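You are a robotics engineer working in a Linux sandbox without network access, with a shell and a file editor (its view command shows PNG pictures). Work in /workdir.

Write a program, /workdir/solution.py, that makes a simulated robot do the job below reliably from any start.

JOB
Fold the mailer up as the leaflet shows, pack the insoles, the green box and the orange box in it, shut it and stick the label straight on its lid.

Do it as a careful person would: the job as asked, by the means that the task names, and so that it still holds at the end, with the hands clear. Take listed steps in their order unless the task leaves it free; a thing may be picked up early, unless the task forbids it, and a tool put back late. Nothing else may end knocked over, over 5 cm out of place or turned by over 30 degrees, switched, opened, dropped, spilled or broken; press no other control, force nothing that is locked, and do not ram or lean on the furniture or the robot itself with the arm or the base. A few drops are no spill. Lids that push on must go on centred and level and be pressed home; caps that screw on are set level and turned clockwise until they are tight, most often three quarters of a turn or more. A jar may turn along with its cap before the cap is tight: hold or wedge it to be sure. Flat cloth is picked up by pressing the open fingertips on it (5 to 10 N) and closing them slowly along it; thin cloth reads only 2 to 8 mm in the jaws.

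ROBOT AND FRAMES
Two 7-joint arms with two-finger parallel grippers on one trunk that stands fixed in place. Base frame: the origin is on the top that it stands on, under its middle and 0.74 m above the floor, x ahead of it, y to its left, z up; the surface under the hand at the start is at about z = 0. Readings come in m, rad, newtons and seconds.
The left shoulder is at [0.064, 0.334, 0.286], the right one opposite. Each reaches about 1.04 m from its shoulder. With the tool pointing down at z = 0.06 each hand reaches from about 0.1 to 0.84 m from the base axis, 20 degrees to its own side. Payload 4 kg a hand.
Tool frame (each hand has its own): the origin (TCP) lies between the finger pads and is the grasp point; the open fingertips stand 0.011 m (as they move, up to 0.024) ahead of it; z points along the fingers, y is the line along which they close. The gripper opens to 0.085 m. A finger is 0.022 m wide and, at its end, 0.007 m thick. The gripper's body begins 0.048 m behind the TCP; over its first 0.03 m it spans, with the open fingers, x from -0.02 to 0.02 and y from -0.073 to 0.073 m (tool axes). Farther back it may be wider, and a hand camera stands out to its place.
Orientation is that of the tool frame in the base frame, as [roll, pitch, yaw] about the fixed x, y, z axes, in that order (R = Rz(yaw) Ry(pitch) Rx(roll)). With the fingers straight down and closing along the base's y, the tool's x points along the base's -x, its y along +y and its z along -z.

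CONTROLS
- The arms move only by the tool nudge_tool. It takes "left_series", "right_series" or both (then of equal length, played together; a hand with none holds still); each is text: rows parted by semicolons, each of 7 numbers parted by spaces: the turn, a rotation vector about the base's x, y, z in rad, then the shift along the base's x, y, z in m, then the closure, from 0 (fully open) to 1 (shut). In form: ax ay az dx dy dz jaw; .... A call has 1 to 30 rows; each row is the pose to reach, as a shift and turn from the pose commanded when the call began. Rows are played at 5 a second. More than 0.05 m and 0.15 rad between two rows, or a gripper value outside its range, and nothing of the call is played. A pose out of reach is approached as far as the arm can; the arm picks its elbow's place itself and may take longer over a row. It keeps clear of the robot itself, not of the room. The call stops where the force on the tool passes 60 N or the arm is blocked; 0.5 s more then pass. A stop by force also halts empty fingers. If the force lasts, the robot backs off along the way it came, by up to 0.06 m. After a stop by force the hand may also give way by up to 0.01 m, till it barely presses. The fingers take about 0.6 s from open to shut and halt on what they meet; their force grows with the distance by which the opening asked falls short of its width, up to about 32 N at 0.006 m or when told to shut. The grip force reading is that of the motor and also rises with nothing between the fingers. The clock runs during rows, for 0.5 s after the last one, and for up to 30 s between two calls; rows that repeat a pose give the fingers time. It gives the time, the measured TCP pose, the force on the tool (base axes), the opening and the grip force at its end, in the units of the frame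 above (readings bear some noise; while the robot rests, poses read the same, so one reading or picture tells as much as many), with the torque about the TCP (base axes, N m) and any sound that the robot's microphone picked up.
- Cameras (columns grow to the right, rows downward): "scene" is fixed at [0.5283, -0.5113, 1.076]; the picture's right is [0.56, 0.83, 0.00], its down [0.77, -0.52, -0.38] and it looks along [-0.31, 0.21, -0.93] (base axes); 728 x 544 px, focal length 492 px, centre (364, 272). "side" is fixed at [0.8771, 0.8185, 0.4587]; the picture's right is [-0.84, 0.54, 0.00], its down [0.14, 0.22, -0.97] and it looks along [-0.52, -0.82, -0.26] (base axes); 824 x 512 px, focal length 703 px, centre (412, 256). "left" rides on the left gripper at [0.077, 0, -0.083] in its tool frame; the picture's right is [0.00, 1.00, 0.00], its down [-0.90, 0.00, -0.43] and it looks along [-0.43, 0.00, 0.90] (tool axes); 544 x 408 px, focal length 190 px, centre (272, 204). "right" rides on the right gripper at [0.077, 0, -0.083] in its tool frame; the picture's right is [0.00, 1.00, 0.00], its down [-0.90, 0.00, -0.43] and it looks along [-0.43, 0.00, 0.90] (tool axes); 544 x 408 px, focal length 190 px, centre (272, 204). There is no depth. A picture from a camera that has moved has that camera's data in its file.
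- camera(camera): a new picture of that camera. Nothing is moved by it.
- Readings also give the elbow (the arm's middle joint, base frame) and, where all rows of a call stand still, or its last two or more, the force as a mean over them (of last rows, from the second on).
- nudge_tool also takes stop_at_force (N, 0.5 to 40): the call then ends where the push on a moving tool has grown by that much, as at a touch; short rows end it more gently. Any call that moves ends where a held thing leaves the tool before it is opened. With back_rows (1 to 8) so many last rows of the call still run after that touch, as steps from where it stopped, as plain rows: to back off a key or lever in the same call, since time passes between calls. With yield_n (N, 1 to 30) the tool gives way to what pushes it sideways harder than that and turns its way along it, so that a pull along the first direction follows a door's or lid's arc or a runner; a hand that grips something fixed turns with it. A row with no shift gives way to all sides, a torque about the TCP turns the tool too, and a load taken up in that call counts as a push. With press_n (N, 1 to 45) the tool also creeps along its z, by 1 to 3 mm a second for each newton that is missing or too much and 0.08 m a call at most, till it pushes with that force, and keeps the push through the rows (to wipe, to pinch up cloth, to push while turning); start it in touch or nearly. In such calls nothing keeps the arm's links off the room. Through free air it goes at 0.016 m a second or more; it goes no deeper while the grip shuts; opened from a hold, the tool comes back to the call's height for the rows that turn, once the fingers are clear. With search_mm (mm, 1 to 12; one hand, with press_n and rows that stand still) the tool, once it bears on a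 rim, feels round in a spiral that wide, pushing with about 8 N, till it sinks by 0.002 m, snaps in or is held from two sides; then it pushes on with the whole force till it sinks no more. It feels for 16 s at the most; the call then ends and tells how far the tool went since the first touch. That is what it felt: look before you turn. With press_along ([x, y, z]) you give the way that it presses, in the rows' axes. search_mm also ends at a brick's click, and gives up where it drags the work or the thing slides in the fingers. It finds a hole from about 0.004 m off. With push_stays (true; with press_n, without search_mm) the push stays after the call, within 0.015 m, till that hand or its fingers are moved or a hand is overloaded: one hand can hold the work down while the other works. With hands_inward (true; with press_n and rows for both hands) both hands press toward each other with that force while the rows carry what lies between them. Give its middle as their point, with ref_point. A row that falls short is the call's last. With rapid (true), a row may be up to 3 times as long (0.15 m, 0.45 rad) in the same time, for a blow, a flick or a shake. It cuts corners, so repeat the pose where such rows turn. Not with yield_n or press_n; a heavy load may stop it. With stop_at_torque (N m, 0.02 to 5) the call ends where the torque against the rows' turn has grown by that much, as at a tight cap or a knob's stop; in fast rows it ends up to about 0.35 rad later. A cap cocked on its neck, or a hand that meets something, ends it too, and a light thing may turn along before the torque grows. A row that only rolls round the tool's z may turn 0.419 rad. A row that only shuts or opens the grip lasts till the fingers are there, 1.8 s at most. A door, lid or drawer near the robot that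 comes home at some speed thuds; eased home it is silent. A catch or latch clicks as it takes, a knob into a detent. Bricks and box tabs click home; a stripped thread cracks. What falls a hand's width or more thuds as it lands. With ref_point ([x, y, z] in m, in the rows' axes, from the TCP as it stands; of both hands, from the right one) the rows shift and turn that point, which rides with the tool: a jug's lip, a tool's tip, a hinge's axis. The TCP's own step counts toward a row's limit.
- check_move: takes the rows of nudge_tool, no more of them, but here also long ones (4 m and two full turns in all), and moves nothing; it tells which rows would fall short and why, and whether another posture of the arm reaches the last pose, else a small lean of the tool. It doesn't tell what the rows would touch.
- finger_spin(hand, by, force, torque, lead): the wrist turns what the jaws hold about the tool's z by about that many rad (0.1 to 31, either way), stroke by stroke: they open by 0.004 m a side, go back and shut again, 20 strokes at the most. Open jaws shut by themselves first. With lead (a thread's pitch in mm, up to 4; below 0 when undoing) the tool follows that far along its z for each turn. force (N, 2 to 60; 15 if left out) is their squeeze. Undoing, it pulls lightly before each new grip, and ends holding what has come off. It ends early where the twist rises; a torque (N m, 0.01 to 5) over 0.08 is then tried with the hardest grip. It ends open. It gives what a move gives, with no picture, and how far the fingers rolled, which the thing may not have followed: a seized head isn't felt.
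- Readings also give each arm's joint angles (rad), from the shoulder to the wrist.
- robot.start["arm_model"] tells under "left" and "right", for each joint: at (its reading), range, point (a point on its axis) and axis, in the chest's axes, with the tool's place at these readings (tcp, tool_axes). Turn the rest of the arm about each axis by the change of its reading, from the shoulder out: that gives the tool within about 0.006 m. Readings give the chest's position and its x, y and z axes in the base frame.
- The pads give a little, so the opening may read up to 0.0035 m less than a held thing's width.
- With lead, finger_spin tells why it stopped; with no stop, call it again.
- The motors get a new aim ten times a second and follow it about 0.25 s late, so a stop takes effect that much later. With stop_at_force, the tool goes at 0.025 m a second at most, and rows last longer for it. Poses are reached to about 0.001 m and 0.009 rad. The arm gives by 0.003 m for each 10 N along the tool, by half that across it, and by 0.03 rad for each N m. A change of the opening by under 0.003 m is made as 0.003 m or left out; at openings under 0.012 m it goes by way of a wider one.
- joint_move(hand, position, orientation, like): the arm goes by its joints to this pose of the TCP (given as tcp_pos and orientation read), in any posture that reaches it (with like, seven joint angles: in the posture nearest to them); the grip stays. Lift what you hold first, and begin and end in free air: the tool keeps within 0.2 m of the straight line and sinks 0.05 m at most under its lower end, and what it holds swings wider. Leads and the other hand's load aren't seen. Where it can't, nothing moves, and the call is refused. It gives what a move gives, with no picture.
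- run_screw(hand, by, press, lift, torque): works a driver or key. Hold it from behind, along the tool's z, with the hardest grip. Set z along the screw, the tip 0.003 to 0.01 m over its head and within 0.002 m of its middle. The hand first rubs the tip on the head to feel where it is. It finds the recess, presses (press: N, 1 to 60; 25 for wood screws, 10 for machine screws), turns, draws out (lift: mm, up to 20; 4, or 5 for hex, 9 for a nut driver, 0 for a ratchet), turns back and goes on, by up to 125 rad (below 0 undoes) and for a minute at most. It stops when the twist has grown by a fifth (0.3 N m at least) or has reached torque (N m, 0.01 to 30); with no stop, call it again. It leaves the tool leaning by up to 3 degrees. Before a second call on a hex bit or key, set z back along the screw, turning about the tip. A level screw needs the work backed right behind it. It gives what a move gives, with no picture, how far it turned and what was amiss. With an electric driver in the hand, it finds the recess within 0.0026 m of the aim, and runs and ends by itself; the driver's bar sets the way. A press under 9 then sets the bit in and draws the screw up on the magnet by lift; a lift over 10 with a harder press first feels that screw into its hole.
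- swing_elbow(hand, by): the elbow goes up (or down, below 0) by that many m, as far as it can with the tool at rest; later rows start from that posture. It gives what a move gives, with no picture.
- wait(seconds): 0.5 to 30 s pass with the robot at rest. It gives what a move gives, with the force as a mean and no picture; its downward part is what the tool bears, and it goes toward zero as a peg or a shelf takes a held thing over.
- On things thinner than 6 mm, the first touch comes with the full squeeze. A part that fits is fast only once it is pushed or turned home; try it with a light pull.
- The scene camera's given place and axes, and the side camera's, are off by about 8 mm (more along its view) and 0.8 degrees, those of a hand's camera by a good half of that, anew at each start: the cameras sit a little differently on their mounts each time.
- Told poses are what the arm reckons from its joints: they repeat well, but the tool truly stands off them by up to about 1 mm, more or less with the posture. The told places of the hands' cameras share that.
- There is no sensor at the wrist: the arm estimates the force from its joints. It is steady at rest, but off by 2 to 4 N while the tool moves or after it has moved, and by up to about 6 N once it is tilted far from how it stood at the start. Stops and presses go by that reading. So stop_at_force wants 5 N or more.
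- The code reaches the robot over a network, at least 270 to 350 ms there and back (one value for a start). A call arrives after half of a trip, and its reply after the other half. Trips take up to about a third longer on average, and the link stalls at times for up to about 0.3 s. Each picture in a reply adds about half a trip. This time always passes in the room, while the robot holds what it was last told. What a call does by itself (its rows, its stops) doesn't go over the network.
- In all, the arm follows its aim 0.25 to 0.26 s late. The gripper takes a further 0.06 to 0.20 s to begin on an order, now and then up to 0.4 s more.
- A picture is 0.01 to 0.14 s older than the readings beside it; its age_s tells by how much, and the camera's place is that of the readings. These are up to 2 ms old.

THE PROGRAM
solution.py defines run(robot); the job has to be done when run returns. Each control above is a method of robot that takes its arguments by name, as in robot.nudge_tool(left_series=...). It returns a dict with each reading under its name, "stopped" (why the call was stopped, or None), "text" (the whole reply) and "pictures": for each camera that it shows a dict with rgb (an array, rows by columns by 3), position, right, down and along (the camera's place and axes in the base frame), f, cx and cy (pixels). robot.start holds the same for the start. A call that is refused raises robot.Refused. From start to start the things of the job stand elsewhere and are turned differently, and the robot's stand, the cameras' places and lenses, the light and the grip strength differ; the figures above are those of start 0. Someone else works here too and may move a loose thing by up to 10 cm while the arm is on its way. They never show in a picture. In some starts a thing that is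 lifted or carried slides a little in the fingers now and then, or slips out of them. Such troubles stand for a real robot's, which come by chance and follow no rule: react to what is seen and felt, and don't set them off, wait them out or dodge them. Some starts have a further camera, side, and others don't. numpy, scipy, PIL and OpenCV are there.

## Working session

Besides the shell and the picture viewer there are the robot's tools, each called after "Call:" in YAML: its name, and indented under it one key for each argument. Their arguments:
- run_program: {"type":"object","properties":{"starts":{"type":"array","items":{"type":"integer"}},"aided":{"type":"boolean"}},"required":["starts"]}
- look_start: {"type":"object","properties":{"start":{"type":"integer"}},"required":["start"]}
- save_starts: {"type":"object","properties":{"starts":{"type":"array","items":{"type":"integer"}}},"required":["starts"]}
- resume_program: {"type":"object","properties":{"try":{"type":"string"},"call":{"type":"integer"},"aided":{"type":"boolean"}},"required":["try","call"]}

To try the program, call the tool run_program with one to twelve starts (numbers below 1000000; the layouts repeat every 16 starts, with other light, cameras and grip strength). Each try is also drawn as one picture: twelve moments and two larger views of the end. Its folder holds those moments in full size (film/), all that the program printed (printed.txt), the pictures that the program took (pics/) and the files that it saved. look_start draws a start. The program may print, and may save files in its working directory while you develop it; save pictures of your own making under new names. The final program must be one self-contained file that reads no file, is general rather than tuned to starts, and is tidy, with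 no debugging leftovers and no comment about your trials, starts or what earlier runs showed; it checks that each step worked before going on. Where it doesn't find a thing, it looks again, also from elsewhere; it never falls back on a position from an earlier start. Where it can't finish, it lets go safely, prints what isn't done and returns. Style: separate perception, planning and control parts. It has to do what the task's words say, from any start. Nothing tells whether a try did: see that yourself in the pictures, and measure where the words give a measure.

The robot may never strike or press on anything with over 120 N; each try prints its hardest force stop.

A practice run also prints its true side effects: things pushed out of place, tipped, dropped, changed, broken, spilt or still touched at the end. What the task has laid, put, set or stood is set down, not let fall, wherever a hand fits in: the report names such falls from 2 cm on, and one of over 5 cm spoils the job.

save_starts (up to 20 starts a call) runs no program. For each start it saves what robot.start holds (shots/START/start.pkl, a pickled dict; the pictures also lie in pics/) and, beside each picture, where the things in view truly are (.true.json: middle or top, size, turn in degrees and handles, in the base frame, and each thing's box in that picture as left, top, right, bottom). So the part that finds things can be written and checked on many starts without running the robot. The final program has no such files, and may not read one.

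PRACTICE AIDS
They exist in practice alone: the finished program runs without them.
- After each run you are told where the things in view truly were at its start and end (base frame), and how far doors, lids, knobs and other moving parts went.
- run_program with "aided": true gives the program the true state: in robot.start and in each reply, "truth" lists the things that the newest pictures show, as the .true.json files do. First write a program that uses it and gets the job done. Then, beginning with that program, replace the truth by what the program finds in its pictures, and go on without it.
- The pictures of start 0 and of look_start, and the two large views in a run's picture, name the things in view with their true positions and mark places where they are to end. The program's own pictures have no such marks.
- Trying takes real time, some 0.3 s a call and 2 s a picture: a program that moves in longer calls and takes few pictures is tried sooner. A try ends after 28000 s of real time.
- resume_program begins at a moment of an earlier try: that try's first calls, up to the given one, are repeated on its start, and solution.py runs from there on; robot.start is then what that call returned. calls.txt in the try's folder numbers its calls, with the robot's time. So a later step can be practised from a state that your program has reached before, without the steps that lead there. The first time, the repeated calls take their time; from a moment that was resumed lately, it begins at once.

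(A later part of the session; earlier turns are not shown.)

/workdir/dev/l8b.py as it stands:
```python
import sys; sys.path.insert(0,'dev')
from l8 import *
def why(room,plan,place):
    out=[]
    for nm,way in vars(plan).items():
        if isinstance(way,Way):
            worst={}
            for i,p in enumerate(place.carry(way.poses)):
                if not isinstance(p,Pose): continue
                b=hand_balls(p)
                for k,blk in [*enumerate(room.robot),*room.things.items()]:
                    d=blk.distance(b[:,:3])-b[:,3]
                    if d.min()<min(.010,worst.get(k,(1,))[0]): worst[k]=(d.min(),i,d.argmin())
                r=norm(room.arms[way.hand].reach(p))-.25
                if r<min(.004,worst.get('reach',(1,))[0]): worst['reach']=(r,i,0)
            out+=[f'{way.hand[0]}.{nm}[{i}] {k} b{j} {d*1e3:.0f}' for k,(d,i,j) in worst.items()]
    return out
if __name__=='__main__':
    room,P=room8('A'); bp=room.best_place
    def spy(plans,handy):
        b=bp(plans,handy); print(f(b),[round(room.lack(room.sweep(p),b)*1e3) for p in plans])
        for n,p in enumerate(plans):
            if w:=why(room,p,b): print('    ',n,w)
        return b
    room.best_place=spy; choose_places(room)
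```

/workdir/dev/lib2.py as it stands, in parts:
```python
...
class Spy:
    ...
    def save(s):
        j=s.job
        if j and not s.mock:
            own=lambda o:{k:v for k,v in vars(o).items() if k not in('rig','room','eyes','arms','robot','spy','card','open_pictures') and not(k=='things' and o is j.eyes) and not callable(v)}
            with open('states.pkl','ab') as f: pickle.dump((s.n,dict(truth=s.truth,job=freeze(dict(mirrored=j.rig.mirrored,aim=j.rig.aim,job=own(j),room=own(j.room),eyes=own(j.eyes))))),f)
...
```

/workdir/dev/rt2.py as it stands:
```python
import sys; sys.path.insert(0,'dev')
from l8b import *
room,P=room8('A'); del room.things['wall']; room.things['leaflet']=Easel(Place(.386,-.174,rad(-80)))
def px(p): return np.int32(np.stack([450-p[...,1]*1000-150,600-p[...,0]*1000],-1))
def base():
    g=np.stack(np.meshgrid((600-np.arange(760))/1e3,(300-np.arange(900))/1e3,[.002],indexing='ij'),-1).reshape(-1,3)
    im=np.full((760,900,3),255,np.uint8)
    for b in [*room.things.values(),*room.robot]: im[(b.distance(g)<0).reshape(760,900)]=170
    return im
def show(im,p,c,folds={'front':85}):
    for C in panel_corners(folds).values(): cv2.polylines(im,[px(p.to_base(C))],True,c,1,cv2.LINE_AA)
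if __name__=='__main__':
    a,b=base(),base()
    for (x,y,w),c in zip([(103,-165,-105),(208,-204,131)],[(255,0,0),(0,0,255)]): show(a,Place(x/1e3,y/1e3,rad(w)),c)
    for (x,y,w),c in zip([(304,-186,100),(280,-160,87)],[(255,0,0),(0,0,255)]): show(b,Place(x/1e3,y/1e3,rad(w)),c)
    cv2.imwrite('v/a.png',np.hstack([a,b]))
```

View /workdir/v/a.png

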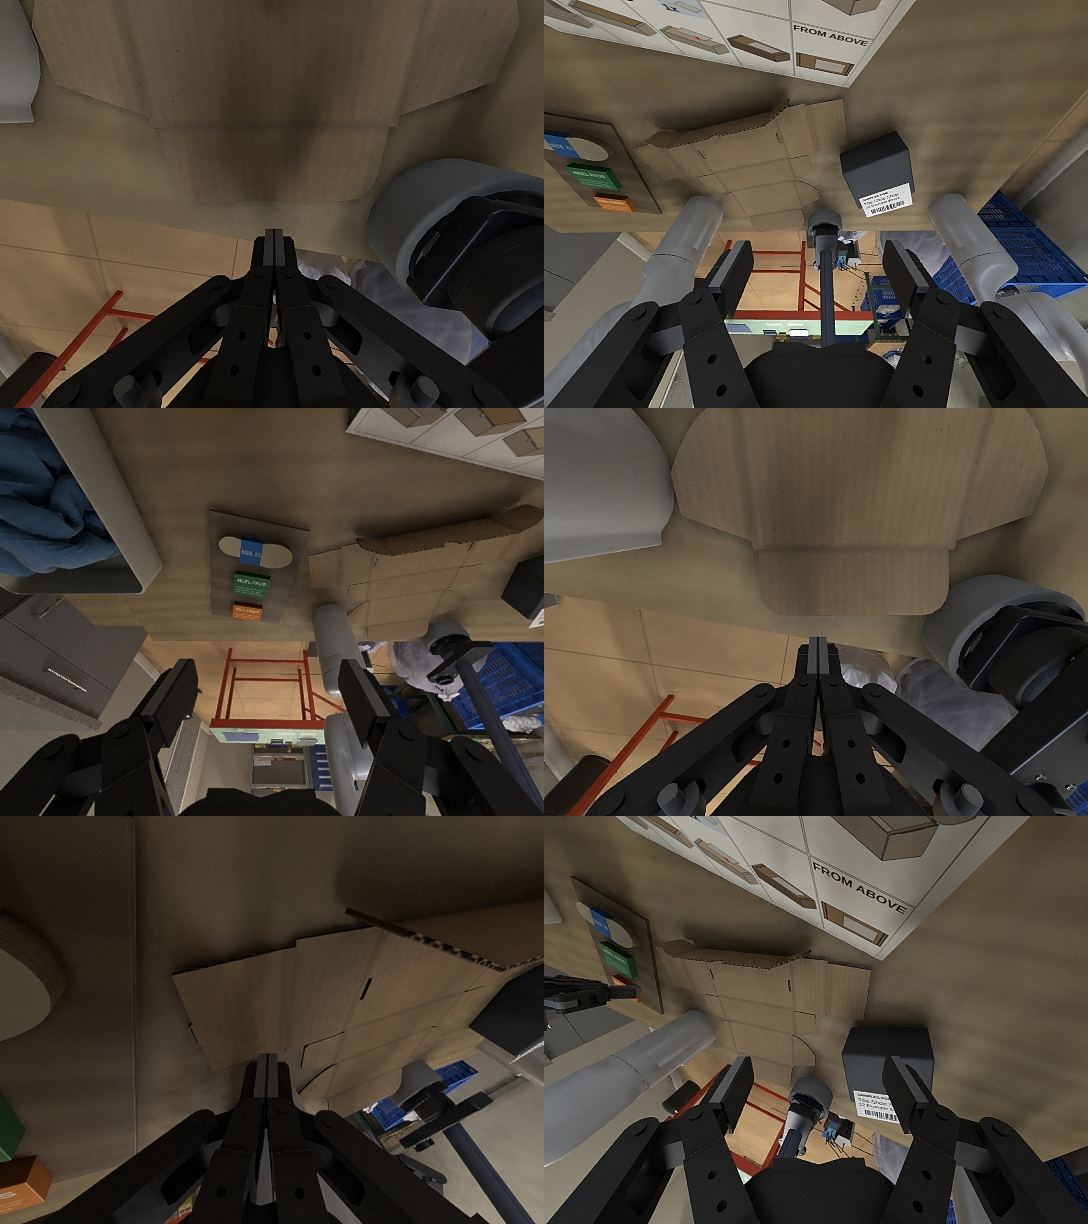

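```bash
cd /workdir && python3 -c "
from PIL import Image
ims=[Image.open('runs/090_start240008/film/'+n) for n in ('05_241s.png','06_289s.png','07_351s.png','11_808s.png')]
print([i.size for i in ims])
w,h=ims[0].size
o=Image.new('RGB',(2*w,2*h))
for k,i in enumerate(ims): o.paste(i,((k%2)*w,(k//2)*h))
o.save('v/a.png')
"; cat dev/b.py; cat dev/lg.py; ls dev src
```

```text
[(640, 400), (640, 400), (640, 400), (640, 400)]
import json,sys,glob,pickle,subprocess,os
os.chdir('/workdir'); out=''.join(open(f).read() for f in sorted(glob.glob('src/[a-y]_*.py')))+open('dev/model.py').read()
res='RESUME_N=0; RESUME=None\n'; tail=''; st='0'
for a in sys.argv[1:]:
    if a[0]=='@':
        r,n=a[1:].split(':'); d=glob.glob(f'runs/{r}*' if '_' not in r else f'runs/{r}')[0]; S={}; st=str(int(d.split('start')[1])%16)
        with open(d+'/states.pkl','rb') as f:
            try:
                while 1: k,v=pickle.load(f); S[k]=v
            except EOFError: pass
        res=f'RESUME_N={n}; RESUME={pickle.dumps(S[int(n)])!r}\n'
        L=[l for l in map(json.loads,open(d+'/log.jsonl')) if l['n']<=int(n) and 'left_width' in l][-1]
        res+='RESUME_J=%r\n'%{h:L[h+'_joint angles'] for h in('left','right')}
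    elif '=' in a: tail+=a+'\n'
    elif a.isdigit(): st=a
    else: tail+=open(f'dev/{a}.py').read()
open('solution.py','w').write(out+res+open('dev/lib2.py').read()+tail)
os.system(f'python3 dev/mock.py {st} 2>&1 | tail -40 | cut -c1-200; date')
"""lg.py RUN lo-hi [keys]: per call tag, changes of truth and forces (mailer frame)"""
import sys,json,glob,numpy as np
ABBR={'front wall':'F','back wall':'B','lid':'L','tuck flap':'K'}
for _s,_a in(('right','+'),('left','-')):
    ABBR.update({f'{_s} front ear':'Ef'+_a,f'{_s} back ear':'Eb'+_a,f'{_s} outer wall':'O'+_a,f'{_s} wall top':'T'+_a,f'{_s} inner wall':'I'+_a,f'{_s} lid wing':'W'+_a})
keys=sys.argv[3:]
for d in sorted(glob.glob('/workdir/runs/'+sys.argv[1].replace('_','_start') + ('' if '_' in sys.argv[1] else '*'))):
  print('##',d.split('/')[-1]); T={}; shown={}; rng=sys.argv[2]
  for l in map(json.loads,open(d+'/log.jsonl')):
    tr=l.get('truth') or []; tr=tr.get('things',[]) if isinstance(tr,dict) else tr
    for t in tr: T[t['name']]=t
    if rng[0].isdigit():
        lo,hi=map(int,rng.split('-'))
        if not lo<=l['n']<=hi: continue
    elif not any(r in l['tag'] for r in rng.split(',')): continue
    m=T.get('mailer',dict(centre=[0,0,0],yaw=90,tilt=0)); out=[]; a=np.radians(m['yaw']); R=np.array([[np.cos(a),-np.sin(a),0],[np.sin(a),np.cos(a),0],[0,0,1]])
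    def ch(k,v,tol,fmt='%.0f',default=1e9):
        v=np.atleast_1d(np.array(v,float))
        if (not keys and k not in('lj','rj','lp','rp','ins','gre','ora','lab') or k in keys) and np.abs(v-shown.get(k,default)).max()>tol: shown[k]=v; out.append(k+'='+','.join(fmt%x for x in v))
    ch('M',[*np.array(m['centre'])*1e3,m['yaw'],m['tilt']],1.5)
    for n,k in ABBR.items():
        if 'mailer '+n in T: ch(k,T['mailer '+n]['now'],2,default=0)
    for n in('insoles','green box','orange box','label'):
        if n in T: t=T[n]; ch(n[:3],[*np.array(t['centre'])*1e3,t['yaw'],t['tilt'],*np.array(t.get('foot_top_z',[]))*1e3],1.5)
    if 'left_force' in l:
        for h in('left','right'):
            ch(h[0],np.array(l[h+'_force'])@R,3,default=0); ch(h[0]+'w',l[h+'_width']*1e3,0.6,'%.1f') if l[h+'_width']<.07 else 0; ch(h[0]+'j',l[h+'_joint angles'],.05,'%.2f'); ch(h[0]+'p',np.array(l[h+'_tcp_pos'])*1e3,1)
    if out: print(l['n'],l['tag'].split(':')[-1] if l['call']!='camera' else 'cam',' '.join(out))
dev:
b.py
b.sh
bd.py
bl.py
cal.py
cl.py
drop.py
ds.py
e1.py
e2.py
e3.py
e4.py
e5.py
ed.py
grip.py
kin.py
l8.py
l8b.py
l8c.py
l8d.py
l8e.py
lay.py
lf.py
lg.py
lib0.py
lib1.py
lib2.py
mock.py
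model.py
mont.py
mounts.pkl
mounts2.pkl
mounts3.pkl
mt.py
mt2.py
mt3.py
o1.py
o10.py
o11.py
o2.py
o3.py
o4.py
o5.py
o6.py
o7.py
o8.py
o9.py
ov.py
ov2.py
pf.py
pics.py
pl.py
pl2.py
q.py
real.py
res.py
rl.py
rt.py
rt2.py
rt3.py
stub.py
sv.py
sv2.py
t.py
t1.py
t2.py
t3.py
tm.py
tt.py
vis.py
x0.py
x1.py
x2.py
x3.py
x4.py
x5.py

src:
a_geom.py
b_model.py
c_edges.py
d_mount.py
e_card.py
f_map.py
g_things.py
h_eyes.py
k_kin.py
m_plans.py
p_rig.py
s_job.py
```

View /workdir/v/a.png

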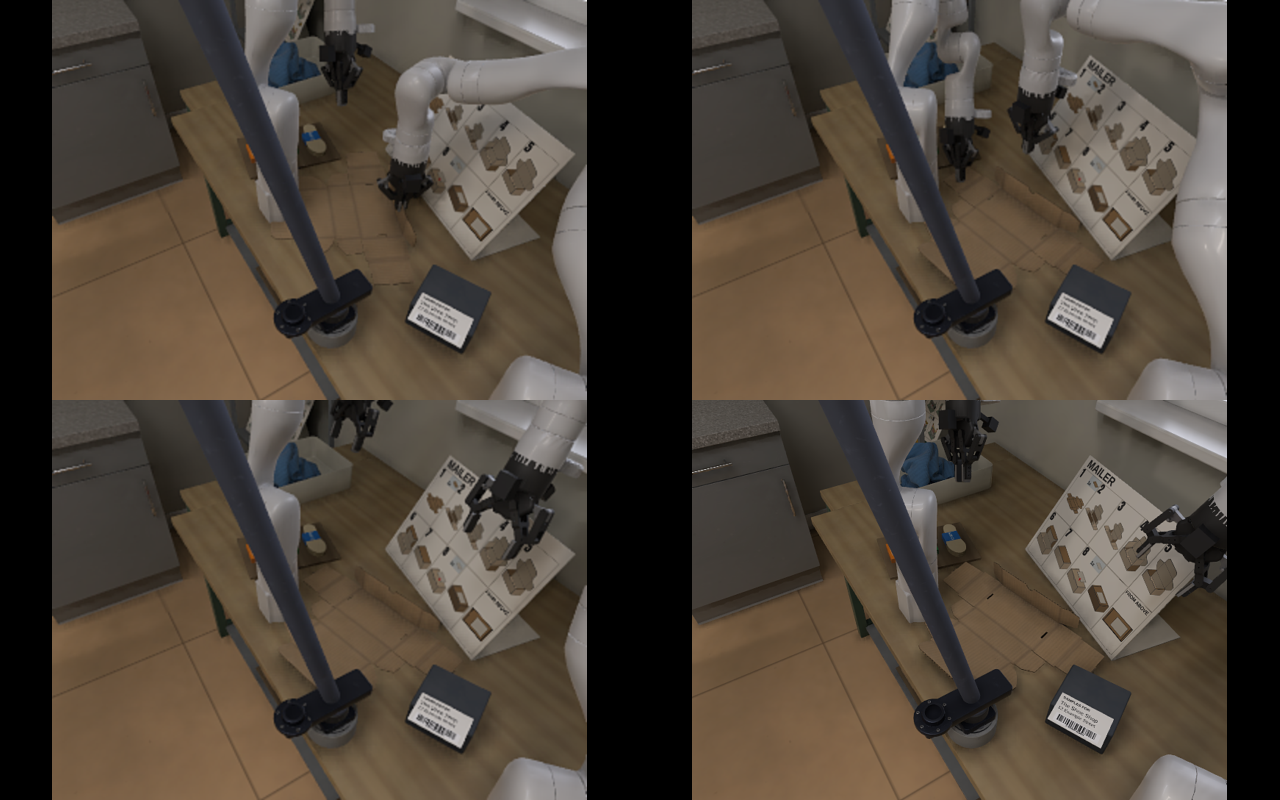

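```bash
cd /workdir && cat dev/real.py | head -60; python3 dev/b.py real 8 TO=1 TRIES=2
```

```text
class MockEyes:
    def __init__(e,s): e.spy=s; e.mounts={}
    def calibrate(e,*a): return True
    def view(e,*a): pass
    def search_mailer(e,v,f): return e.spy.place()
    def find_mailer(e,v,place,folds,o): return place,o[0]
    def find_goods(e,v,g,foot=BOARD,around=None): return Sighting(around or e.spy.of(g.name),foot+GOODS_HEIGHT)
    def find_leaflet(e,v,m): return e.spy.of('mailer leaflet').moved(0,-.0965,0)
    def lies_in_mailer(e,*a): return True
    def find_label(e,v,around=None): return e.spy.of('label')
    def find_stuck_label(e,v,m): return m
    def find_held_label(e,v,h,g): return g
TN={'front':'front wall','back':'back wall','lid':'lid','tuck':'tuck flap'}
for _s,_a in((1,'right '),(-1,'left ')): TN.update({('front ear',_s):_a+'front ear',('back ear',_s):_a+'back ear',('wing',_s):_a+'lid wing',('outer',_s):_a+'outer wall',('top',_s):_a+'wall top',('inner',_s):_a+'inner wall'})
def watch(s,j):
    views,fm,cf,fg,fl,fh,fs=j.views,j.eyes.find_mailer,j.eyes.card.fit,j.eyes.find_goods,j.eyes.find_label,j.eyes.find_held_label,j.eyes.find_stuck_label; fits=[]
    def w_views(*hands):
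        hands=hands or HANDS; s.look=dict(n=s.n,tag=s.tag,pics={h:s.npic+k for k,h in enumerate(hands)},hands=freeze({h:j.rig.pose(h) for h in HANDS}),mounts=j.eyes.mounts); return views(*hands)
    def log(kind,**k):
        with open('looks.pkl','ab') as f: pickle.dump(dict(s.look,kind=kind,truth=s.truth,fresh=s.fresh,place=freeze(s.place()) if 'mailer' in s.truth else None,**freeze(k)),f)
    def w_cf(*a,**k): f=cf(*a,**k); fits.append(f); return f
    def w_fm(v,place,folds,o):
        fits.clear(); ch=o[0]; p,A=fm(v,place,folds,o); log('mailer',prior=place,folds=dict(folds),changes=ch,result=p,angles=A); sup=max(f.support for f in fits); s.sups.append(sup); bad=sup<.46; msg=''
        if p and 'mailer' in s.fresh:
            T=s.place(); e=vec(*T.to_own(p.origin)[:2]*1e3,deg(wrap(p.yaw-T.yaw))); s.errs.append(e); bad|=abs(e).max()>2.5; msg+=' err %.1f,%.1f,%.1f'%tuple(e)
            for n,a in A.items():
                n=(n[0],-n[1]) if j.rig.mirrored and isinstance(n,tuple) else n; t=s.truth.get('mailer '+TN[n],{})
                if t.get('name') in s.fresh and abs(t['now']-a)>(6 if n=='lid' else 14): bad=True; msg+=f" {ABBR[TN[n]]}{a:.0f}/{t['now']:.0f}"
        if bad: print('  LOOK',s.n,s.tag,' '.join('%.2f:%.0f'%(f.support,f.score) for f in fits)+msg)
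        return p,A
    def w_fg(v,g,*a): r=fg(v,g,*a); log(g.name,result=r,args=list(a)); return r
    def w_fl(v,*a): r=fl(v,*a); log('label',result=r); return r
    def w_fh(v,h,g):
        r=fh(v,h,g); log('held',result=r)
        if r: print('  held %.1f,%.1f,%.1f'%(*(r.tip-g.tip)[:2]*1e3,deg(turn_between(g.axes,r.axes)[2])),end='')
        return r
    def w_fs(v,m):
        r=fs(v,m); log('stuck',result=r)
        if r: print('  stuck %.1f,%.1f,%.1f'%(*m.to_own(r.origin)[:2]*1e3,deg(wrap(r.yaw-m.yaw,np.pi))))
        return r
    j.views,j.eyes.find_mailer,j.eyes.card.fit,j.eyes.find_goods,j.eyes.find_label,j.eyes.find_held_label,j.eyes.find_stuck_label=w_views,w_fm,w_cf,w_fg,w_fl,w_fh,w_fs
FROM,TO=0,99; DO=None
def run(robot):
    global find_bench_front
    s=Spy(robot); s.start.setdefault('pictures',{}); su=Job.set_up; s.errs=[]; s.sups=[]
    def set_up(j,rig):
        su(j,rig); vars(j).pop('views',0)
        rt=j.room.route; es=j.room.eased; used=[]
        def route(plan,a,b):
            used.clear(); R=rt(plan,a,b)
            if used:
                C=np.vstack([np.linspace(c,np.roll(c,1,0),30).reshape(-1,3) for c in panel_corners(plan.shapes[0]).values()]); f=lambda p:'%.0f,%.0f,%.0f'%(*p.origin[:2]*1e3,deg(p.yaw))
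                def gaps(R):
                    K=np.array([(*p.origin[:2],p.yaw) for p in R]); K[:,2]=np.unwrap(K[:,2]); D={k:min(B.distance(Place(*q).to_base(C)).min() for q in spaced(K,.002)) for k,B in j.room.things.items()}
                    return ' '.join('%s%.0f'%(k[0],d*1e3) for k,d in D.items() if d<.012)
                print('  ROUTE',f(a),f(b),len(R),'ends',gaps([a,a]),'/',gaps([b,b]),'straight',gaps([a,b]),'eased',gaps(R))
            return R
        j.room.route=route; j.room.eased=lambda *a:used.append(1) or es(*a)
        if s.mock: j.eyes=MockEyes(s)
        else: watch(s,j)
JOINT left lift_edge:lift j 4 0.02 j6 0.17
0:31   ROUTE 103,-165,-105 258,-175,81 99 ends f-2 / l11 f11 straight l-17 f-20 i-5 g-5 eased l6 f-2 i9
  ROUTE 138,-158,175 258,-175,81 60 ends  / l11 f11 straight l8 f-22 eased l8 f7 i8
1:81 dict_values(['258,-175,81', '277,-180,86', '291,-310,127', '291,-310,127', '255,-120,103', '255,-120,103', '280,-183,88', '255,-160,108', '249,-150,106', '234,-257,88', '223,-154,113', '387,-174,
[81] t161 M(103,165,-75) 
mock ok, t 161
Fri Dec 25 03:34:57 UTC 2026
```

Call:
run_program:
  starts: [240008,260008,270008,280008]
  aided: true

```text
start 240008: the program ran to its end; ended at 327 s after 83 calls; force stops 0; side effects: none; picture: runs/091_start240008/film.png
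truly, at the start (base frame, m): mailer middle [0.103, 0.165, 0.002], turned -75.0 degrees; insoles middle [0.259, 0.51, 0.017], turned -102.0 degrees; mailer inside top [0.107, 0.166, 0.003], turned -75.0 degrees; green box middle [0.18, 0.527, 0.017], turned -102.0 degrees; orange box middle [0.097, 0.544, 0.017], turned -102.0 degrees; label middle [0.152, -0.126, 0.075], turned -65.0 degrees; mailer leaflet middle [0.481, 0.157, 0.133], turned -100.0 degrees; mailer right lid wing middle [0.282, 0.106, 0.002], turned to 0.0 degrees (shut 90.0, open 0.0); label feeder middle [0.197, -0.105, 0.038], turned -65.0 degrees; mailer right back ear middle [0.207, 0.078, 0.002], turned to 0.0 degrees (shut 90.0, open 0.0); goods board middle [0.185, 0.526, 0.005], turned -102.0 degrees; mailer tuck flap middle [0.327, 0.226, 0.002], turned to -0.0 degrees (shut 90.0, open 0.0); mailer lid middle [0.255, 0.206, 0.002], turned to -0.0 degrees (shut 90.0, open 0.0); mailer right inner wall middle [0.153, -0.019, 0.002], turned to -0.0 degrees (shut 90.0, open 0.0); mailer right wall top middle [0.144, 0.013, 0.002], turned to -0.0 degrees (shut 90.0, open 0.0); mailer right outer wall middle [0.135, 0.045, 0.002], turned to -0.0 degrees (shut 90.0, open 0.0)
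truly, at the end (base frame, m): mailer middle [0.245, 0.183, 0.002], turned 102.0 degrees; insoles middle [0.259, 0.51, 0.017], turned -102.0 degrees; mailer inside top [0.241, 0.182, 0.003], turned 102.0 degrees; green box middle [0.18, 0.527, 0.017], turned -102.0 degrees; orange box middle [0.097, 0.544, 0.017], turned -102.0 degrees; label middle [0.152, -0.126, 0.075], turned -65.0 degrees; mailer right lid wing middle [0.171, 0.273, 0.11], turned to 0.3 degrees (shut 90.0, open 0.0); mailer right inner wall middle [0.204, 0.369, 0.002], turned to 1.0 degrees (shut 90.0, open 0.0); mailer right wall top middle [0.211, 0.337, 0.002], turned to -1.1 degrees (shut 90.0, open 0.0); mailer right back ear middle [0.167, 0.279, 0.03], turned to -13.8 degrees (shut 90.0, open 0.0); mailer right outer wall middle [0.218, 0.304, 0.002], turned to 0.1 degrees (shut 90.0, open 0.0); mailer right front ear middle [0.28, 0.303, 0.029], turned to -20.4 degrees (shut 90.0, open 0.0); mailer left lid wing middle [0.216, 0.07, 0.11], turned to 0.3 degrees (shut 90.0, open 0.0); goods board middle [0.185, 0.526, 0.005], turned -102.0 degrees; mailer lid middle [0.193, 0.172, 0.11], turned to 1.5 degrees (shut 90.0, open 0.0); mailer tuck flap middle [0.202, 0.174, 0.182], turned to 22.1 degrees (shut 90.0, open 0.0)
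truly, parts that move: mailer right lid wing turns from 90 (shut) to 0 (open) degrees: 0 at the start, 0 to 0.3 on the way, 0.3 at the end; mailer right back ear turns from 90 (shut) to 0 (open) degrees: 0 at the start, -32.3 to 0.2 on the way, -13.8 at the end; mailer tuck flap turns from 90 (shut) to 0 (open) degrees: -0 at the start, -0 to 50.7 on the way, 22.1 at the end; mailer lid turns from 90 (shut) to 0 (open) degrees: -0 at the start, -1.1 to 9.9 on the way, 1.5 at the end; mailer right inner wall turns from 90 (shut) to 0 (open) degrees: -0 at the start, -0 to 1.3 on the way, 1 at the end; mailer right wall top turns from 90 (shut) to 0 (open) degrees: -0 at the start, -1.2 to -0 on the way, -1.1 at the end; mailer right outer wall turns from 90 (shut) to 0 (open) degrees: -0 at the start, -0.1 to 0.2 on the way, 0.1 at the end; mailer left lid wing turns from 90 (shut) to 0 (open) degrees: 0 at the start, 0 to 0.3 on the way, 0.3 at the end
  LOOK 20 lift_edge:worker_comes 0.42:49 0.41:49 err 0.9,0.7,0.1
  LOOK 23 hold:hold 0.41:28 0.42:29 err 0.8,0.7,0.2
0:32   ROUTE 105,-165,-105 244,-181,78 99 ends l11 f-3 / l11 straight l-13 f-16 i-7 g-5 o11 eased l6 f-3 i9
  ROUTE 134,-160,170 244,-181,78 57 ends  / l11 straight l11 f-19 eased l7 f9 i8
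1:83 dict_values(['244,-181,78', '278,-176,86', '291,-310,127', '291,-310,127', '255,-120,103', '255,-120,102', '279,-183,88', '255,-160,109', '245,-152,107', '230,-257,88', '219,-156,113', '385,-173,-80'])
[83] t326 M(245,183,102) F83 B88 K22 Ef+-20 Eb+-14 Ef--21
minsup 0.42 maxerr [1.  0.9 0.2]

start 260008: the program ran to its end; ended at 330 s after 83 calls; force stops 0; side effects: none; picture: runs/091_start260008/film.png
truly, at the start (base frame, m): mailer middle [0.103, 0.165, 0.002], turned -75.0 degrees; insoles middle [0.259, 0.509, 0.017], turned -102.0 degrees; green box middle [0.18, 0.526, 0.017], turned -102.0 degrees; orange box middle [0.097, 0.544, 0.017], turned -102.0 degrees; label middle [0.152, -0.126, 0.075], turned -65.0 degrees; mailer leaflet middle [0.482, 0.157, 0.133], turned -100.0 degrees; mailer right lid wing middle [0.282, 0.105, 0.002], turned to 0.0 degrees (shut 90.0, open 0.0); work t-shirt middle [0.353, 0.832, 0.048], its own corners (two of the hem, then the upper outer ends) [[0.361, 0.738, 0.008], [0.334, 0.842, 0.006], [0.482, 0.751, 0.016], [0.293, 0.763, 0.005]], the middle of its top edge [0.385, 0.942, 0.008], 12% lying open; mailer tuck flap middle [0.327, 0.225, 0.002], turned to -0.0 degrees (shut 90.0, open 0.0); mailer right back ear middle [0.207, 0.078, 0.002], turned to 0.0 degrees (shut 90.0, open 0.0); mailer lid middle [0.255, 0.206, 0.002], turned to -0.0 degrees (shut 90.0, open 0.0); label feeder middle [0.197, -0.105, 0.038], turned -65.0 degrees; mailer back wall middle [0.18, 0.186, 0.002], turned to -0.0 degrees (shut 90.0, open 0.0); laundry tub middle [0.375, 0.84, 0.043], turned 0.0 degrees; mailer right wall top middle [0.144, 0.013, 0.002], turned to -0.0 degrees (shut 90.0, open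 0.0); goods board middle [0.185, 0.525, 0.005], turned -102.0 degrees
truly, at the end (base frame, m): mailer middle [0.246, 0.181, 0.002], turned 102.0 degrees; insoles middle [0.259, 0.509, 0.017], turned -102.0 degrees; mailer inside top [0.242, 0.181, 0.003], turned 102.0 degrees; green box middle [0.18, 0.526, 0.017], turned -102.0 degrees; orange box middle [0.097, 0.544, 0.017], turned -102.0 degrees; label middle [0.152, -0.126, 0.075], turned -65.0 degrees; mailer right lid wing middle [0.173, 0.272, 0.11], turned to 0.3 degrees (shut 90.0, open 0.0); mailer right inner wall middle [0.206, 0.368, 0.002], turned to 0.8 degrees (shut 90.0, open 0.0); mailer right wall top middle [0.213, 0.336, 0.002], turned to -0.9 degrees (shut 90.0, open 0.0); mailer right back ear middle [0.169, 0.278, 0.03], turned to -14.5 degrees (shut 90.0, open 0.0); mailer right outer wall middle [0.22, 0.303, 0.002], turned to 0.1 degrees (shut 90.0, open 0.0); mailer right front ear middle [0.282, 0.302, 0.029], turned to -20.6 degrees (shut 90.0, open 0.0); mailer left lid wing middle [0.217, 0.069, 0.11], turned to 0.3 degrees (shut 90.0, open 0.0); goods board middle [0.185, 0.525, 0.005], turned -102.0 degrees; mailer lid middle [0.195, 0.17, 0.11], turned to 1.5 degrees (shut 90.0, open 0.0); mailer tuck flap middle [0.204, 0.172, 0.182], turned to 22.8 degrees (shut 90.0, open 0.0)
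truly, parts that move: mailer right lid wing turns from 90 (shut) to 0 (open) degrees: 0 at the start, 0 to 0.3 on the way, 0.3 at the end; mailer tuck flap turns from 90 (shut) to 0 (open) degrees: -0 at the start, -0 to 51.6 on the way, 22.8 at the end; mailer right back ear turns from 90 (shut) to 0 (open) degrees: 0 at the start, -33.8 to 0.3 on the way, -14.5 at the end; mailer lid turns from 90 (shut) to 0 (open) degrees: -0 at the start, -1.4 to 9.9 on the way, 1.5 at the end; mailer back wall turns from 90 (shut) to 0 (open) degrees: -0 at the start, -0 to 149.9 on the way, 87.6 at the end; mailer right wall top turns from 90 (shut) to 0 (open) degrees: -0 at the start, -0.9 to -0 on the way, -0.9 at the end; mailer left lid wing turns from 90 (shut) to 0 (open) degrees: 0 at the start, 0 to 0.3 on the way, 0.3 at the end; mailer left back ear turns from 90 (shut) to 0 (open) degrees: 0 at the start, 0 to 0.3 on the way, 0.3 at the end
  LOOK 20 lift_edge:worker_comes 0.40:43 0.40:43 err -0.1,-0.5,0.0
  LOOK 23 hold:hold 0.38:24 0.38:24 err 0.0,-0.1,0.3
0:32   LOOK 38 turn_round:comes 0.44:64 0.44:64 err 0.7,0.5,-0.1
  ROUTE 104,-166,-106 244,-180,78 101 ends l12 f-3 / l11 straight l-12 f-17 i-6 g-6 o10 eased l6 f-3 i8
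  ROUTE 136,-161,171 244,-180,78 59 ends  / l11 straight l11 f-19 eased l6 f7 i9
1:83 dict_values(['244,-180,78', '278,-176,86', '289,-307,128', '290,-296,124', '255,-120,103', '255,-120,102', '280,-179,88', '255,-160,109', '245,-152,107', '242,-250,90', '219,-156,113', '385,-173,-80'])
[83] t329 M(246,181,102) F82 B88 K23 Ef+-21 Eb+-14 Ef--21
minsup 0.38 maxerr [0.7 1.5 0.3]

start 270008: the program ran to its end; ended at 341 s after 83 calls; force stops 0; side effects: none; picture: runs/091_start270008/film.png
truly, at the start (base frame, m): mailer middle [0.103, 0.165, 0.002], turned -75.0 degrees; insoles middle [0.259, 0.509, 0.017], turned -102.0 degrees; mailer inside top [0.107, 0.166, 0.003], turned -75.0 degrees; green box middle [0.18, 0.526, 0.017], turned -102.0 degrees; orange box middle [0.097, 0.544, 0.017], turned -102.0 degrees; label middle [0.152, -0.126, 0.075], turned -65.0 degrees; mailer leaflet middle [0.482, 0.157, 0.133], turned -100.0 degrees; mailer right lid wing middle [0.282, 0.105, 0.002], turned to 0.0 degrees (shut 90.0, open 0.0); mailer right back ear middle [0.207, 0.078, 0.002], turned to 0.0 degrees (shut 90.0, open 0.0); label feeder middle [0.197, -0.105, 0.038], turned -65.0 degrees; mailer tuck flap middle [0.327, 0.225, 0.002], turned to -0.0 degrees (shut 90.0, open 0.0); mailer lid middle [0.255, 0.206, 0.002], turned to -0.0 degrees (shut 90.0, open 0.0); goods board middle [0.185, 0.525, 0.005], turned -102.0 degrees; mailer right inner wall middle [0.153, -0.019, 0.002], turned to -0.0 degrees (shut 90.0, open 0.0); mailer right wall top middle [0.144, 0.013, 0.002], turned to -0.0 degrees (shut 90.0, open 0.0); mailer right outer wall middle [0.135, 0.045, 0.002], turned to -0.0 degrees (shut 90.0, open 0.0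)
truly, at the end (base frame, m): mailer middle [0.248, 0.182, 0.002], turned 103.0 degrees; insoles middle [0.259, 0.509, 0.017], turned -102.0 degrees; mailer inside top [0.244, 0.181, 0.003], turned 103.0 degrees; green box middle [0.18, 0.526, 0.017], turned -102.0 degrees; orange box middle [0.097, 0.544, 0.017], turned -102.0 degrees; label middle [0.152, -0.126, 0.075], turned -65.0 degrees; mailer right lid wing middle [0.174, 0.272, 0.11], turned to 0.3 degrees (shut 90.0, open 0.0); mailer right inner wall middle [0.204, 0.368, 0.002], turned to 0.8 degrees (shut 90.0, open 0.0); mailer right wall top middle [0.212, 0.336, 0.002], turned to -0.9 degrees (shut 90.0, open 0.0); mailer right back ear middle [0.169, 0.277, 0.03], turned to -15.4 degrees (shut 90.0, open 0.0); mailer right outer wall middle [0.22, 0.303, 0.002], turned to 0.1 degrees (shut 90.0, open 0.0); mailer right front ear middle [0.28, 0.303, 0.029], turned to -13.7 degrees (shut 90.0, open 0.0); mailer left lid wing middle [0.222, 0.069, 0.11], turned to 0.3 degrees (shut 90.0, open 0.0); mailer lid middle [0.198, 0.17, 0.11], turned to 1.5 degrees (shut 90.0, open 0.0); goods board middle [0.185, 0.525, 0.005], turned -102.0 degrees; mailer tuck flap middle [0.208, 0.173, 0.182], turned to 23.3 degrees (shut 90.0, open 0.0)
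truly, parts that move: mailer right lid wing turns from 90 (shut) to 0 (open) degrees: 0 at the start, 0 to 0.3 on the way, 0.3 at the end; mailer right back ear turns from 90 (shut) to 0 (open) degrees: 0 at the start, -35.6 to 0.3 on the way, -15.4 at the end; mailer tuck flap turns from 90 (shut) to 0 (open) degrees: -0 at the start, -0 to 52.1 on the way, 23.3 at the end; mailer lid turns from 90 (shut) to 0 (open) degrees: -0 at the start, -1.2 to 10 on the way, 1.5 at the end; mailer right inner wall turns from 90 (shut) to 0 (open) degrees: -0 at the start, -0 to 1 on the way, 0.8 at the end; mailer right wall top turns from 90 (shut) to 0 (open) degrees: -0 at the start, -0.9 to -0 on the way, -0.9 at the end; mailer right outer wall turns from 90 (shut) to 0 (open) degrees: -0 at the start, -0.1 to 0.4 on the way, 0.1 at the end; mailer left lid wing turns from 90 (shut) to 0 (open) degrees: 0 at the start, 0 to 0.3 on the way, 0.3 at the end
  LOOK 20 lift_edge:worker_comes 0.34:33 0.33:33 err 0.4,-0.2,-0.3
  LOOK 23 hold:hold 0.39:27 0.40:27 err 0.9,-0.7,-0.1
0:32   LOOK 38 turn_round:comes 0.44:67 0.45:67 err 0.1,2.1,-0.1
  ROUTE 106,-166,-105 244,-181,77 102 ends l12 f-3 / l11 straight l-11 f-17 i-7 g-6 eased l6 f-3 i9
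  ROUTE 137,-161,171 244,-181,77 60 ends  / l11 straight l11 f-19 eased l7 f7 i7
  LOOK 66 hold:hold 0.45:13 0.45:13 err 0.9,-0.5,0.1
1:83 dict_values(['244,-181,77', '282,-176,86', '294,-308,127', '294,-308,126', '255,-120,103', '255,-120,103', '280,-179,88', '255,-160,108', '251,-154,107', '234,-257,88', '222,-151,113', '387,-172,-80'])
[83] t340 M(248,182,103) F80 B88 K23 Ef+-14 Eb+-15 Ef--15
minsup 0.34 maxerr [1.4 2.1 0.4]

start 280008: the program ran to its end; ended at 433 s after 116 calls; force stops 0; side effects: none; picture: runs/091_start280008/film.png
truly, at the start (base frame, m): mailer middle [0.103, 0.165, 0.002], turned -75.0 degrees; insoles middle [0.259, 0.509, 0.017], turned -102.0 degrees; mailer inside top [0.107, 0.166, 0.003], turned -75.0 degrees; green box middle [0.18, 0.526, 0.017], turned -102.0 degrees; orange box middle [0.097, 0.544, 0.017], turned -102.0 degrees; label middle [0.152, -0.126, 0.075], turned -65.0 degrees; mailer leaflet middle [0.482, 0.157, 0.133], turned -100.0 degrees; mailer right lid wing middle [0.282, 0.105, 0.002], turned to 0.0 degrees (shut 90.0, open 0.0); mailer tuck flap middle [0.327, 0.225, 0.002], turned to -0.0 degrees (shut 90.0, open 0.0); mailer right back ear middle [0.207, 0.078, 0.002], turned to 0.0 degrees (shut 90.0, open 0.0); mailer lid middle [0.255, 0.206, 0.002], turned to -0.0 degrees (shut 90.0, open 0.0); label feeder middle [0.197, -0.105, 0.038], turned -65.0 degrees; goods board middle [0.185, 0.525, 0.005], turned -102.0 degrees; mailer back wall middle [0.18, 0.186, 0.002], turned to -0.0 degrees (shut 90.0, open 0.0); mailer right wall top middle [0.144, 0.013, 0.002], turned to -0.0 degrees (shut 90.0, open 0.0); mailer right outer wall middle [0.135, 0.045, 0.002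], turned to -0.0 degrees (shut 90.0, open 0.0)
truly, at the end (base frame, m): mailer middle [0.245, 0.185, 0.002], turned 102.0 degrees; insoles middle [0.259, 0.509, 0.017], turned -102.0 degrees; mailer inside top [0.241, 0.184, 0.003], turned 102.0 degrees; green box middle [0.18, 0.526, 0.017], turned -102.0 degrees; orange box middle [0.097, 0.544, 0.017], turned -102.0 degrees; label middle [0.152, -0.126, 0.075], turned -65.0 degrees; mailer left front ear middle [0.324, 0.089, 0.03], turned to -20.2 degrees (shut 90.0, open 0.0); mailer right front ear middle [0.278, 0.305, 0.03], turned to -20.2 degrees (shut 90.0, open 0.0); mailer left inner wall middle [0.285, -0.002, 0.003], turned to 0.1 degrees (shut 90.0, open 0.0); label feeder middle [0.197, -0.105, 0.038], turned -65.0 degrees; mailer right inner wall middle [0.205, 0.372, 0.002], turned to 1.1 degrees (shut 90.0, open 0.0); mailer left wall top middle [0.278, 0.031, 0.002], turned to -0.0 degrees (shut 90.0, open 0.0); mailer right wall top middle [0.212, 0.339, 0.002], turned to -0.7 degrees (shut 90.0, open 0.0); mailer right outer wall middle [0.219, 0.306, 0.002], turned to -0.1 degrees (shut 90.0, open 0.0); mailer left outer wall middle [0.271, 0.064, 0.002], turned to 0.5 degrees (shut 90.0, open 0.0); mailer leaflet middle [0.482, 0.157, 0.133], turned -100.0 degrees
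truly, parts that move: mailer right lid wing turns from 90 (shut) to 0 (open) degrees: 0 at the start, 0 to 1.4 on the way, 1.4 at the end; mailer tuck flap turns from 90 (shut) to 0 (open) degrees: -0 at the start, -0 to 51.9 on the way, 22.5 at the end; mailer right back ear turns from 90 (shut) to 0 (open) degrees: 0 at the start, 0 to 0.2 on the way, 0.2 at the end; mailer lid turns from 90 (shut) to 0 (open) degrees: -0 at the start, -0 to 0.6 on the way, 0.5 at the end; mailer back wall turns from 90 (shut) to 0 (open) degrees: -0 at the start, -0.4 to 0.1 on the way, -0.4 at the end; mailer right wall top turns from 90 (shut) to 0 (open) degrees: -0 at the start, -0.7 to -0 on the way, -0.7 at the end; mailer right outer wall turns from 90 (shut) to 0 (open) degrees: -0 at the start, -0.5 to 0.2 on the way, -0.1 at the end; mailer left lid wing turns from 90 (shut) to 0 (open) degrees: 0 at the start, 0 to 0.4 on the way, 0.4 at the end
  LOOK 20 lift_edge:worker_comes 0.44:40 0.43:40 err 0.4,0.3,0.1
  LOOK 23 hold:hold 0.41:21 0.41:21 err 1.6,0.6,0.2
0:32   ROUTE 104,-165,-105 244,-181,78 99 ends f-2 / f12 straight l-12 f-16 i-8 g-6 o10 eased l6 f-2 i8
  ROUTE 134,-160,171 244,-181,78 58 ends  / f12 straight f-19 eased l6 f9 i8
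  LOOK 82 step_aside 0.34:58 0.45:69 0.35:57 err 0.6,0.4,-0.2
While trying to fold the back wall up: the fold back is at 0 degrees
While trying to fold the back wall up: the fold back is at 0 degrees
GAVE UP
dict_values(['244,-181,78', '277,-180,86', '291,-310,127', '291,-310,127', '255,-120,103', '255,-120,102', '279,-183,88', '255,-160,109', '252,-158,107', '242,-254,90', '219,-156,113', '385,-173,-80'])
[116] t433 M(245,185,102) F88 K22 Ef+-20 Ef--20
minsup 0.41 maxerr [1.6 0.8 0.3]
```

```bash
cd /workdir; python3 dev/lg.py 091_280008 52-84; python3 dev/lg.py 091_240008 52-84; cat dev/l8e.py | head -40
```

```text
## 091_start280008
52 grip M=135,159,2,9,0 F=83 Ef+=-20 Ef-=-20 lw=0.0 rw=2.8
53 straighten F=91
54 slide M=258,209,2,61,0
55 slide M=245,183,2,102,0
56 release F=88 rw=40.0
60 worker_comes rw=0.0
63 hold l=-4,2,25
64 hold l=-6,3,32
66 lift M=245,185,2,102,0 K=52 r=-4,13,11
67 leave K=22 r=-0,0,-1
68 lift.hold l=2,0,2
72 hold l=-4,-1,32
77 hold l=1,-1,-2
## 091_start240008
52 grip M=135,159,2,11,0 F=83 Ef+=-20 Ef-=-21 lw=0.0 rw=2.8
53 straighten F=91
54 slide M=261,198,2,64,0
55 slide M=245,182,2,102,0
56 release F=88 rw=40.0
59 lift.ready r=3,0,4
60 worker_comes rw=0.0
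63 hold l=-1,2,26
64 hold l=-5,4,32
66 lift K=51 r=-2,13,12
67 leave K=22 r=2,-0,1
68 lift.hold l=1,1,-1
72 hold l=-4,-0,25
73 hold l=-4,-2,35
74 bend L=10 K=30
75 bend B=142 L=1 K=22 Eb+=-7 r=-5,6,29
76 crease F=83 B=150 Eb+=-32 r=-1,1,20
77 relax B=88 Eb+=-14 r=3,1,-0
78 hold l=-0,1,-0
import sys; sys.path.insert(0,'dev')
from rt2 import *
def glob_(plans,n=5):
    S=[room.sweep(p) for p in plans]; c=lambda p:norm([room.lack(s,p) for s in S])
    G=sorted(((c(p),i,p) for i,p in enumerate(Place(x,y,rad(a)) for x in np.arange(.12,.42,.03) for y in np.arange(-.44,.2,.03) for a in range(40,150,10)))); out=[]
    for _,_,p in G[:120]:
        if all(p.distance(q)>.08 for q in out) and len(out)<n:
            r=optimize.minimize(lambda v:c(Place(v[0],v[1],v[2]*4)),[*p.origin[:2],p.yaw/4],method='Nelder-Mead',options=dict(xatol=1e-3,fatol=1e-4)).x
            out.append(Place(r[0],r[1],r[2]*4))
    for p in out:
        print(f(p),[round(room.lack(s,p)*1e3) for s in S],[w for q in plans for w in why(room,q,p) if int(w.split()[-1])<4])
    return out
if __name__=='__main__':
    sl=plan_slide(plan_clamp(1).comes,open_side(1))
    glob_([plan_clamp(1),plan_ear(1,1),plan_roll(1),sl]); print()
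    glob_([plan_clamp(1),plan_roll(1),sl],3); print()
    glob_([plan_clamp(1),plan_ear(1,1),sl],3); print()
    glob_([plan_clamp(1),plan_ear(1,-1),sl],3)
```

```bash
cd /workdir && cat dev/rt2.py; cat dev/rt.py | head -40; cat dev/pl2.py | head -40; ls shots | head -50 | tr '\n' ' '
```

```text
import sys; sys.path.insert(0,'dev')
from l8b import *
room,P=room8('A'); del room.things['wall']; room.things['leaflet']=Easel(Place(.386,-.174,rad(-80)))
def px(p): return np.int32(np.stack([450-p[...,1]*1000-150,600-p[...,0]*1000],-1))
def base():
    g=np.stack(np.meshgrid((600-np.arange(760))/1e3,(300-np.arange(900))/1e3,[.002],indexing='ij'),-1).reshape(-1,3)
    im=np.full((760,900,3),255,np.uint8)
    for b in [*room.things.values(),*room.robot]: im[(b.distance(g)<0).reshape(760,900)]=170
    return im
def show(im,p,c,folds={'front':85}):
    for C in panel_corners(folds).values(): cv2.polylines(im,[px(p.to_base(C))],True,c,1,cv2.LINE_AA)
if __name__=='__main__':
    a,b=base(),base()
    for (x,y,w),c in zip([(103,-165,-105),(208,-204,131)],[(255,0,0),(0,0,255)]): show(a,Place(x/1e3,y/1e3,rad(w)),c)
    for (x,y,w),c in zip([(304,-186,100),(280,-160,87)],[(255,0,0),(0,0,255)]): show(b,Place(x/1e3,y/1e3,rad(w)),c)
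    cv2.imwrite('v/a.png',np.hstack([a,b]))
import sys; sys.path.insert(0,'dev')
from l8b import *
room,P=room8('A'); del room.things['wall']; room.things['leaflet']=Easel(Place(.386,-.174,rad(-80)))
C=panel_corners({'front':85}); allp=np.vstack([np.linspace(c,np.roll(c,1,0),30,endpoint=False).reshape(-1,3) for c in C.values()])
G=Place(.28,-.16,rad(87))
for cam,M,parts in((X,Place(.103,-.165,rad(-105)),2),(-X,Place(.087,-.176,rad(176)),1)):
    t=time.time(); p=plan_drag(cam); R=room.best_route(p,M,G); R=R[:len(R)//parts]; out=[]
    for a,b in itertools.pairwise(R):
        d=min((blk.distance(Place(*(a.origin+u*(b.origin-a.origin))[:2],a.yaw+u*wrap(b.yaw-a.yaw)).to_base(allp)).min(),k) for u in(.25,.5,.75,1) for k,blk in room.things.items())
        out.append(f(b).replace(' ','')+(':%s%.0f'%(d[1][0],d[0]*1e3) if d[0]<.009 else ''))
    print('%.0fs'%(time.time()-t),' '.join(out))
import sys; sys.path.insert(0,'dev'); from pl import *
for n in map(int,sys.argv[1:]):
    room,P=room_of(n); print('layout',n,room.bench_front.round(3))
    def spy(plans,place):
        out=[]
        for i,plan in enumerate(plans):
            B=dict(zip(('colL','colR','pole','foot'),room.robot),**room.things)
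            for k,w in vars(plan).items():
                if isinstance(w,Way):
                    ps=[p for p in place.carry(w.poses) if isinstance(p,Pose)]; b=np.array([hand_balls(p) for p in ps])
                    for name,bl in B.items():
                        d=bl.distance(b[...,:3])-b[...,3]
                        if d.min()<0.011: out.append(f'{i}.{k}:{name} {d.min()*1e3:.0f} {tuple(map(int,np.unravel_index(d.argmin(),d.shape)))}')
                    r=min(norm(room.arms[w.hand].reach(p)) for p in ps)
                    if r<0.256: out.append(f'{i}.{k}:reach {r:.3f}')
                    r=max(norm(room.arms[w.hand].reach(p)) for p in ps)
                    if r>0.698: out.append(f'{i}.{k}:reach {r:.3f}')
            for sh in getattr(plan,'shapes',[]):
                for k,c in panel_corners(sh).items():
                    for name,bl in B.items():
                        d=bl.distance(place.to_base(c)).min()
                        if d<0.011: out.append(f'{i}.{k}:{name} {d*1e3:.0f}')
        if out: print(' ',f(place),'; '.join(out))
        return place
    room.best_place=spy; choose_places(room)
0 1 10 11 12 13 14 15 2 3 4 5 6 7 8 9 
```

```bash
cd /workdir && cat dev/l8b.py | head -40; cat dev/pl.py | head -50; cat dev/l8.py | head -30
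```

```text
import sys; sys.path.insert(0,'dev')
from l8 import *
def why(room,plan,place):
    out=[]
    for nm,way in vars(plan).items():
        if isinstance(way,Way):
            worst={}
            for i,p in enumerate(place.carry(way.poses)):
                if not isinstance(p,Pose): continue
                b=hand_balls(p)
                for k,blk in [*enumerate(room.robot),*room.things.items()]:
                    d=blk.distance(b[:,:3])-b[:,3]
                    if d.min()<min(.010,worst.get(k,(1,))[0]): worst[k]=(d.min(),i,d.argmin())
                r=norm(room.arms[way.hand].reach(p))-.25
                if r<min(.004,worst.get('reach',(1,))[0]): worst['reach']=(r,i,0)
            out+=[f'{way.hand[0]}.{nm}[{i}] {k} b{j} {d*1e3:.0f}' for k,(d,i,j) in worst.items()]
    return out
if __name__=='__main__':
    room,P=room8('A'); bp=room.best_place
    def spy(plans,handy):
        b=bp(plans,handy); print(f(b),[round(room.lack(room.sweep(p),b)*1e3) for p in plans])
        for n,p in enumerate(plans):
            if w:=why(room,p,b): print('    ',n,w)
        return b
    room.best_place=spy; choose_places(room)
import glob,sys,time,pickle; sys.path.insert(0,'dev'); from lay import things
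exec(''.join(open(f).read() for f in sorted(glob.glob('src/[a-n]_*.py'))))
f=lambda p:'%4.0f,%4.0f,%3.0f'%(p.origin[0]*1e3,p.origin[1]*1e3,deg(p.yaw))
def room_of(n):
    s=pickle.load(open(f'shots/{n}/start.pkl','rb')); T=things(n); P=lambda k:Place(*T[k]['centre'][:2],rad(T[k]['yaw']))
    room=Room({h:Arm(s['arm_model'][h],vec(*s['chest position'])) for h in HANDS})
    room.things['feeder']=feeder_block(P('label'))
    for g in GOODS:
        if g.name in T: room.things[g.name]=board_block(g,P(g.name))
    room.bench_front=P('mailer').to_base(np.vstack(list(panel_corners({}).values())))[:,0].max()
    room.bench_front=.305 if n in(1,15) else .36
    return room,P
if __name__=='__main__':
  for n in map(int,sys.argv[1:]):
    room,P=room_of(n); t=time.time(); bp=room.best_place; out=[]
    def spy(plans,handy):
        b=bp(plans,handy); L=[room.lack(room.sweep(p),b)*1e3 for p in plans]; out.append(f(b)+('!%d:%.0f'%(np.argmax(L),max(L)) if max(L)>1 else '')); return b
    room.best_place=spy; pp=room.best_plan(PP:=plans_peel(P('label')),P('label'),['feeder']); choose_places(room,pp.held); out.append('peel%d'%[p is pp for p in PP].index(True)); print(n,'|'.join(out),'%.0fs'%(time.time()-t))
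import sys; sys.path.insert(0,'dev')
from pl import *
from scipy import optimize
import pl
T=things(8); LF=[t for k,t in T.items() if 'leaflet' in k][0]
class Wedge:
    def __init__(s,place,half,run,h): s.place,s.half,s.run,s.h=place,half,run,h
    def distance(s,P):
        u,v,z=s.place.to_own(P).T; L=np.hypot(s.run,s.h)
        o=np.column_stack([(z*s.run-u*s.h)/L,z-s.h,abs(v)-s.half])
        return norm(np.maximum(o,0))+np.minimum(o.max(1),0)
def room8(opt):
    room,P=room_of(8); room.bench_front=0.62
    lp=Place(*LF['centre'][:2],rad(LF['yaw']+90)); d=min(LF['size'][:2]); w=max(LF['size'][:2])
    if lp.axes[0,0]<0: lp=lp.moved(0,0,np.pi)
    room.things['leaflet']=Wedge(lp.moved(-d/2,0,0),w/2,0.17,LF['size'][2])
    room.things['wall']=Block(Place(0.9,0,0),(0.2,2),2,0)
    if opt=='A':
        for k,b in room.things.items():
            p=Place(b.place.origin[0],-b.place.origin[1],-b.place.yaw)
            if isinstance(b,Wedge): b.place=p
            else: room.things[k]=b._replace(place=p)
    if opt=='B': room.arms={'left':room.arms['right'],'right':room.arms['left']}
    return room,P
if __name__=='__main__':
  print(LF)
  for opt in sys.argv[1:]:
    room,P=room8(opt)
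    def spy(plans,handy):
        S=[room.sweep(p) for p in plans]; c=lambda p:norm([room.lack(s,p) for s in S])
```

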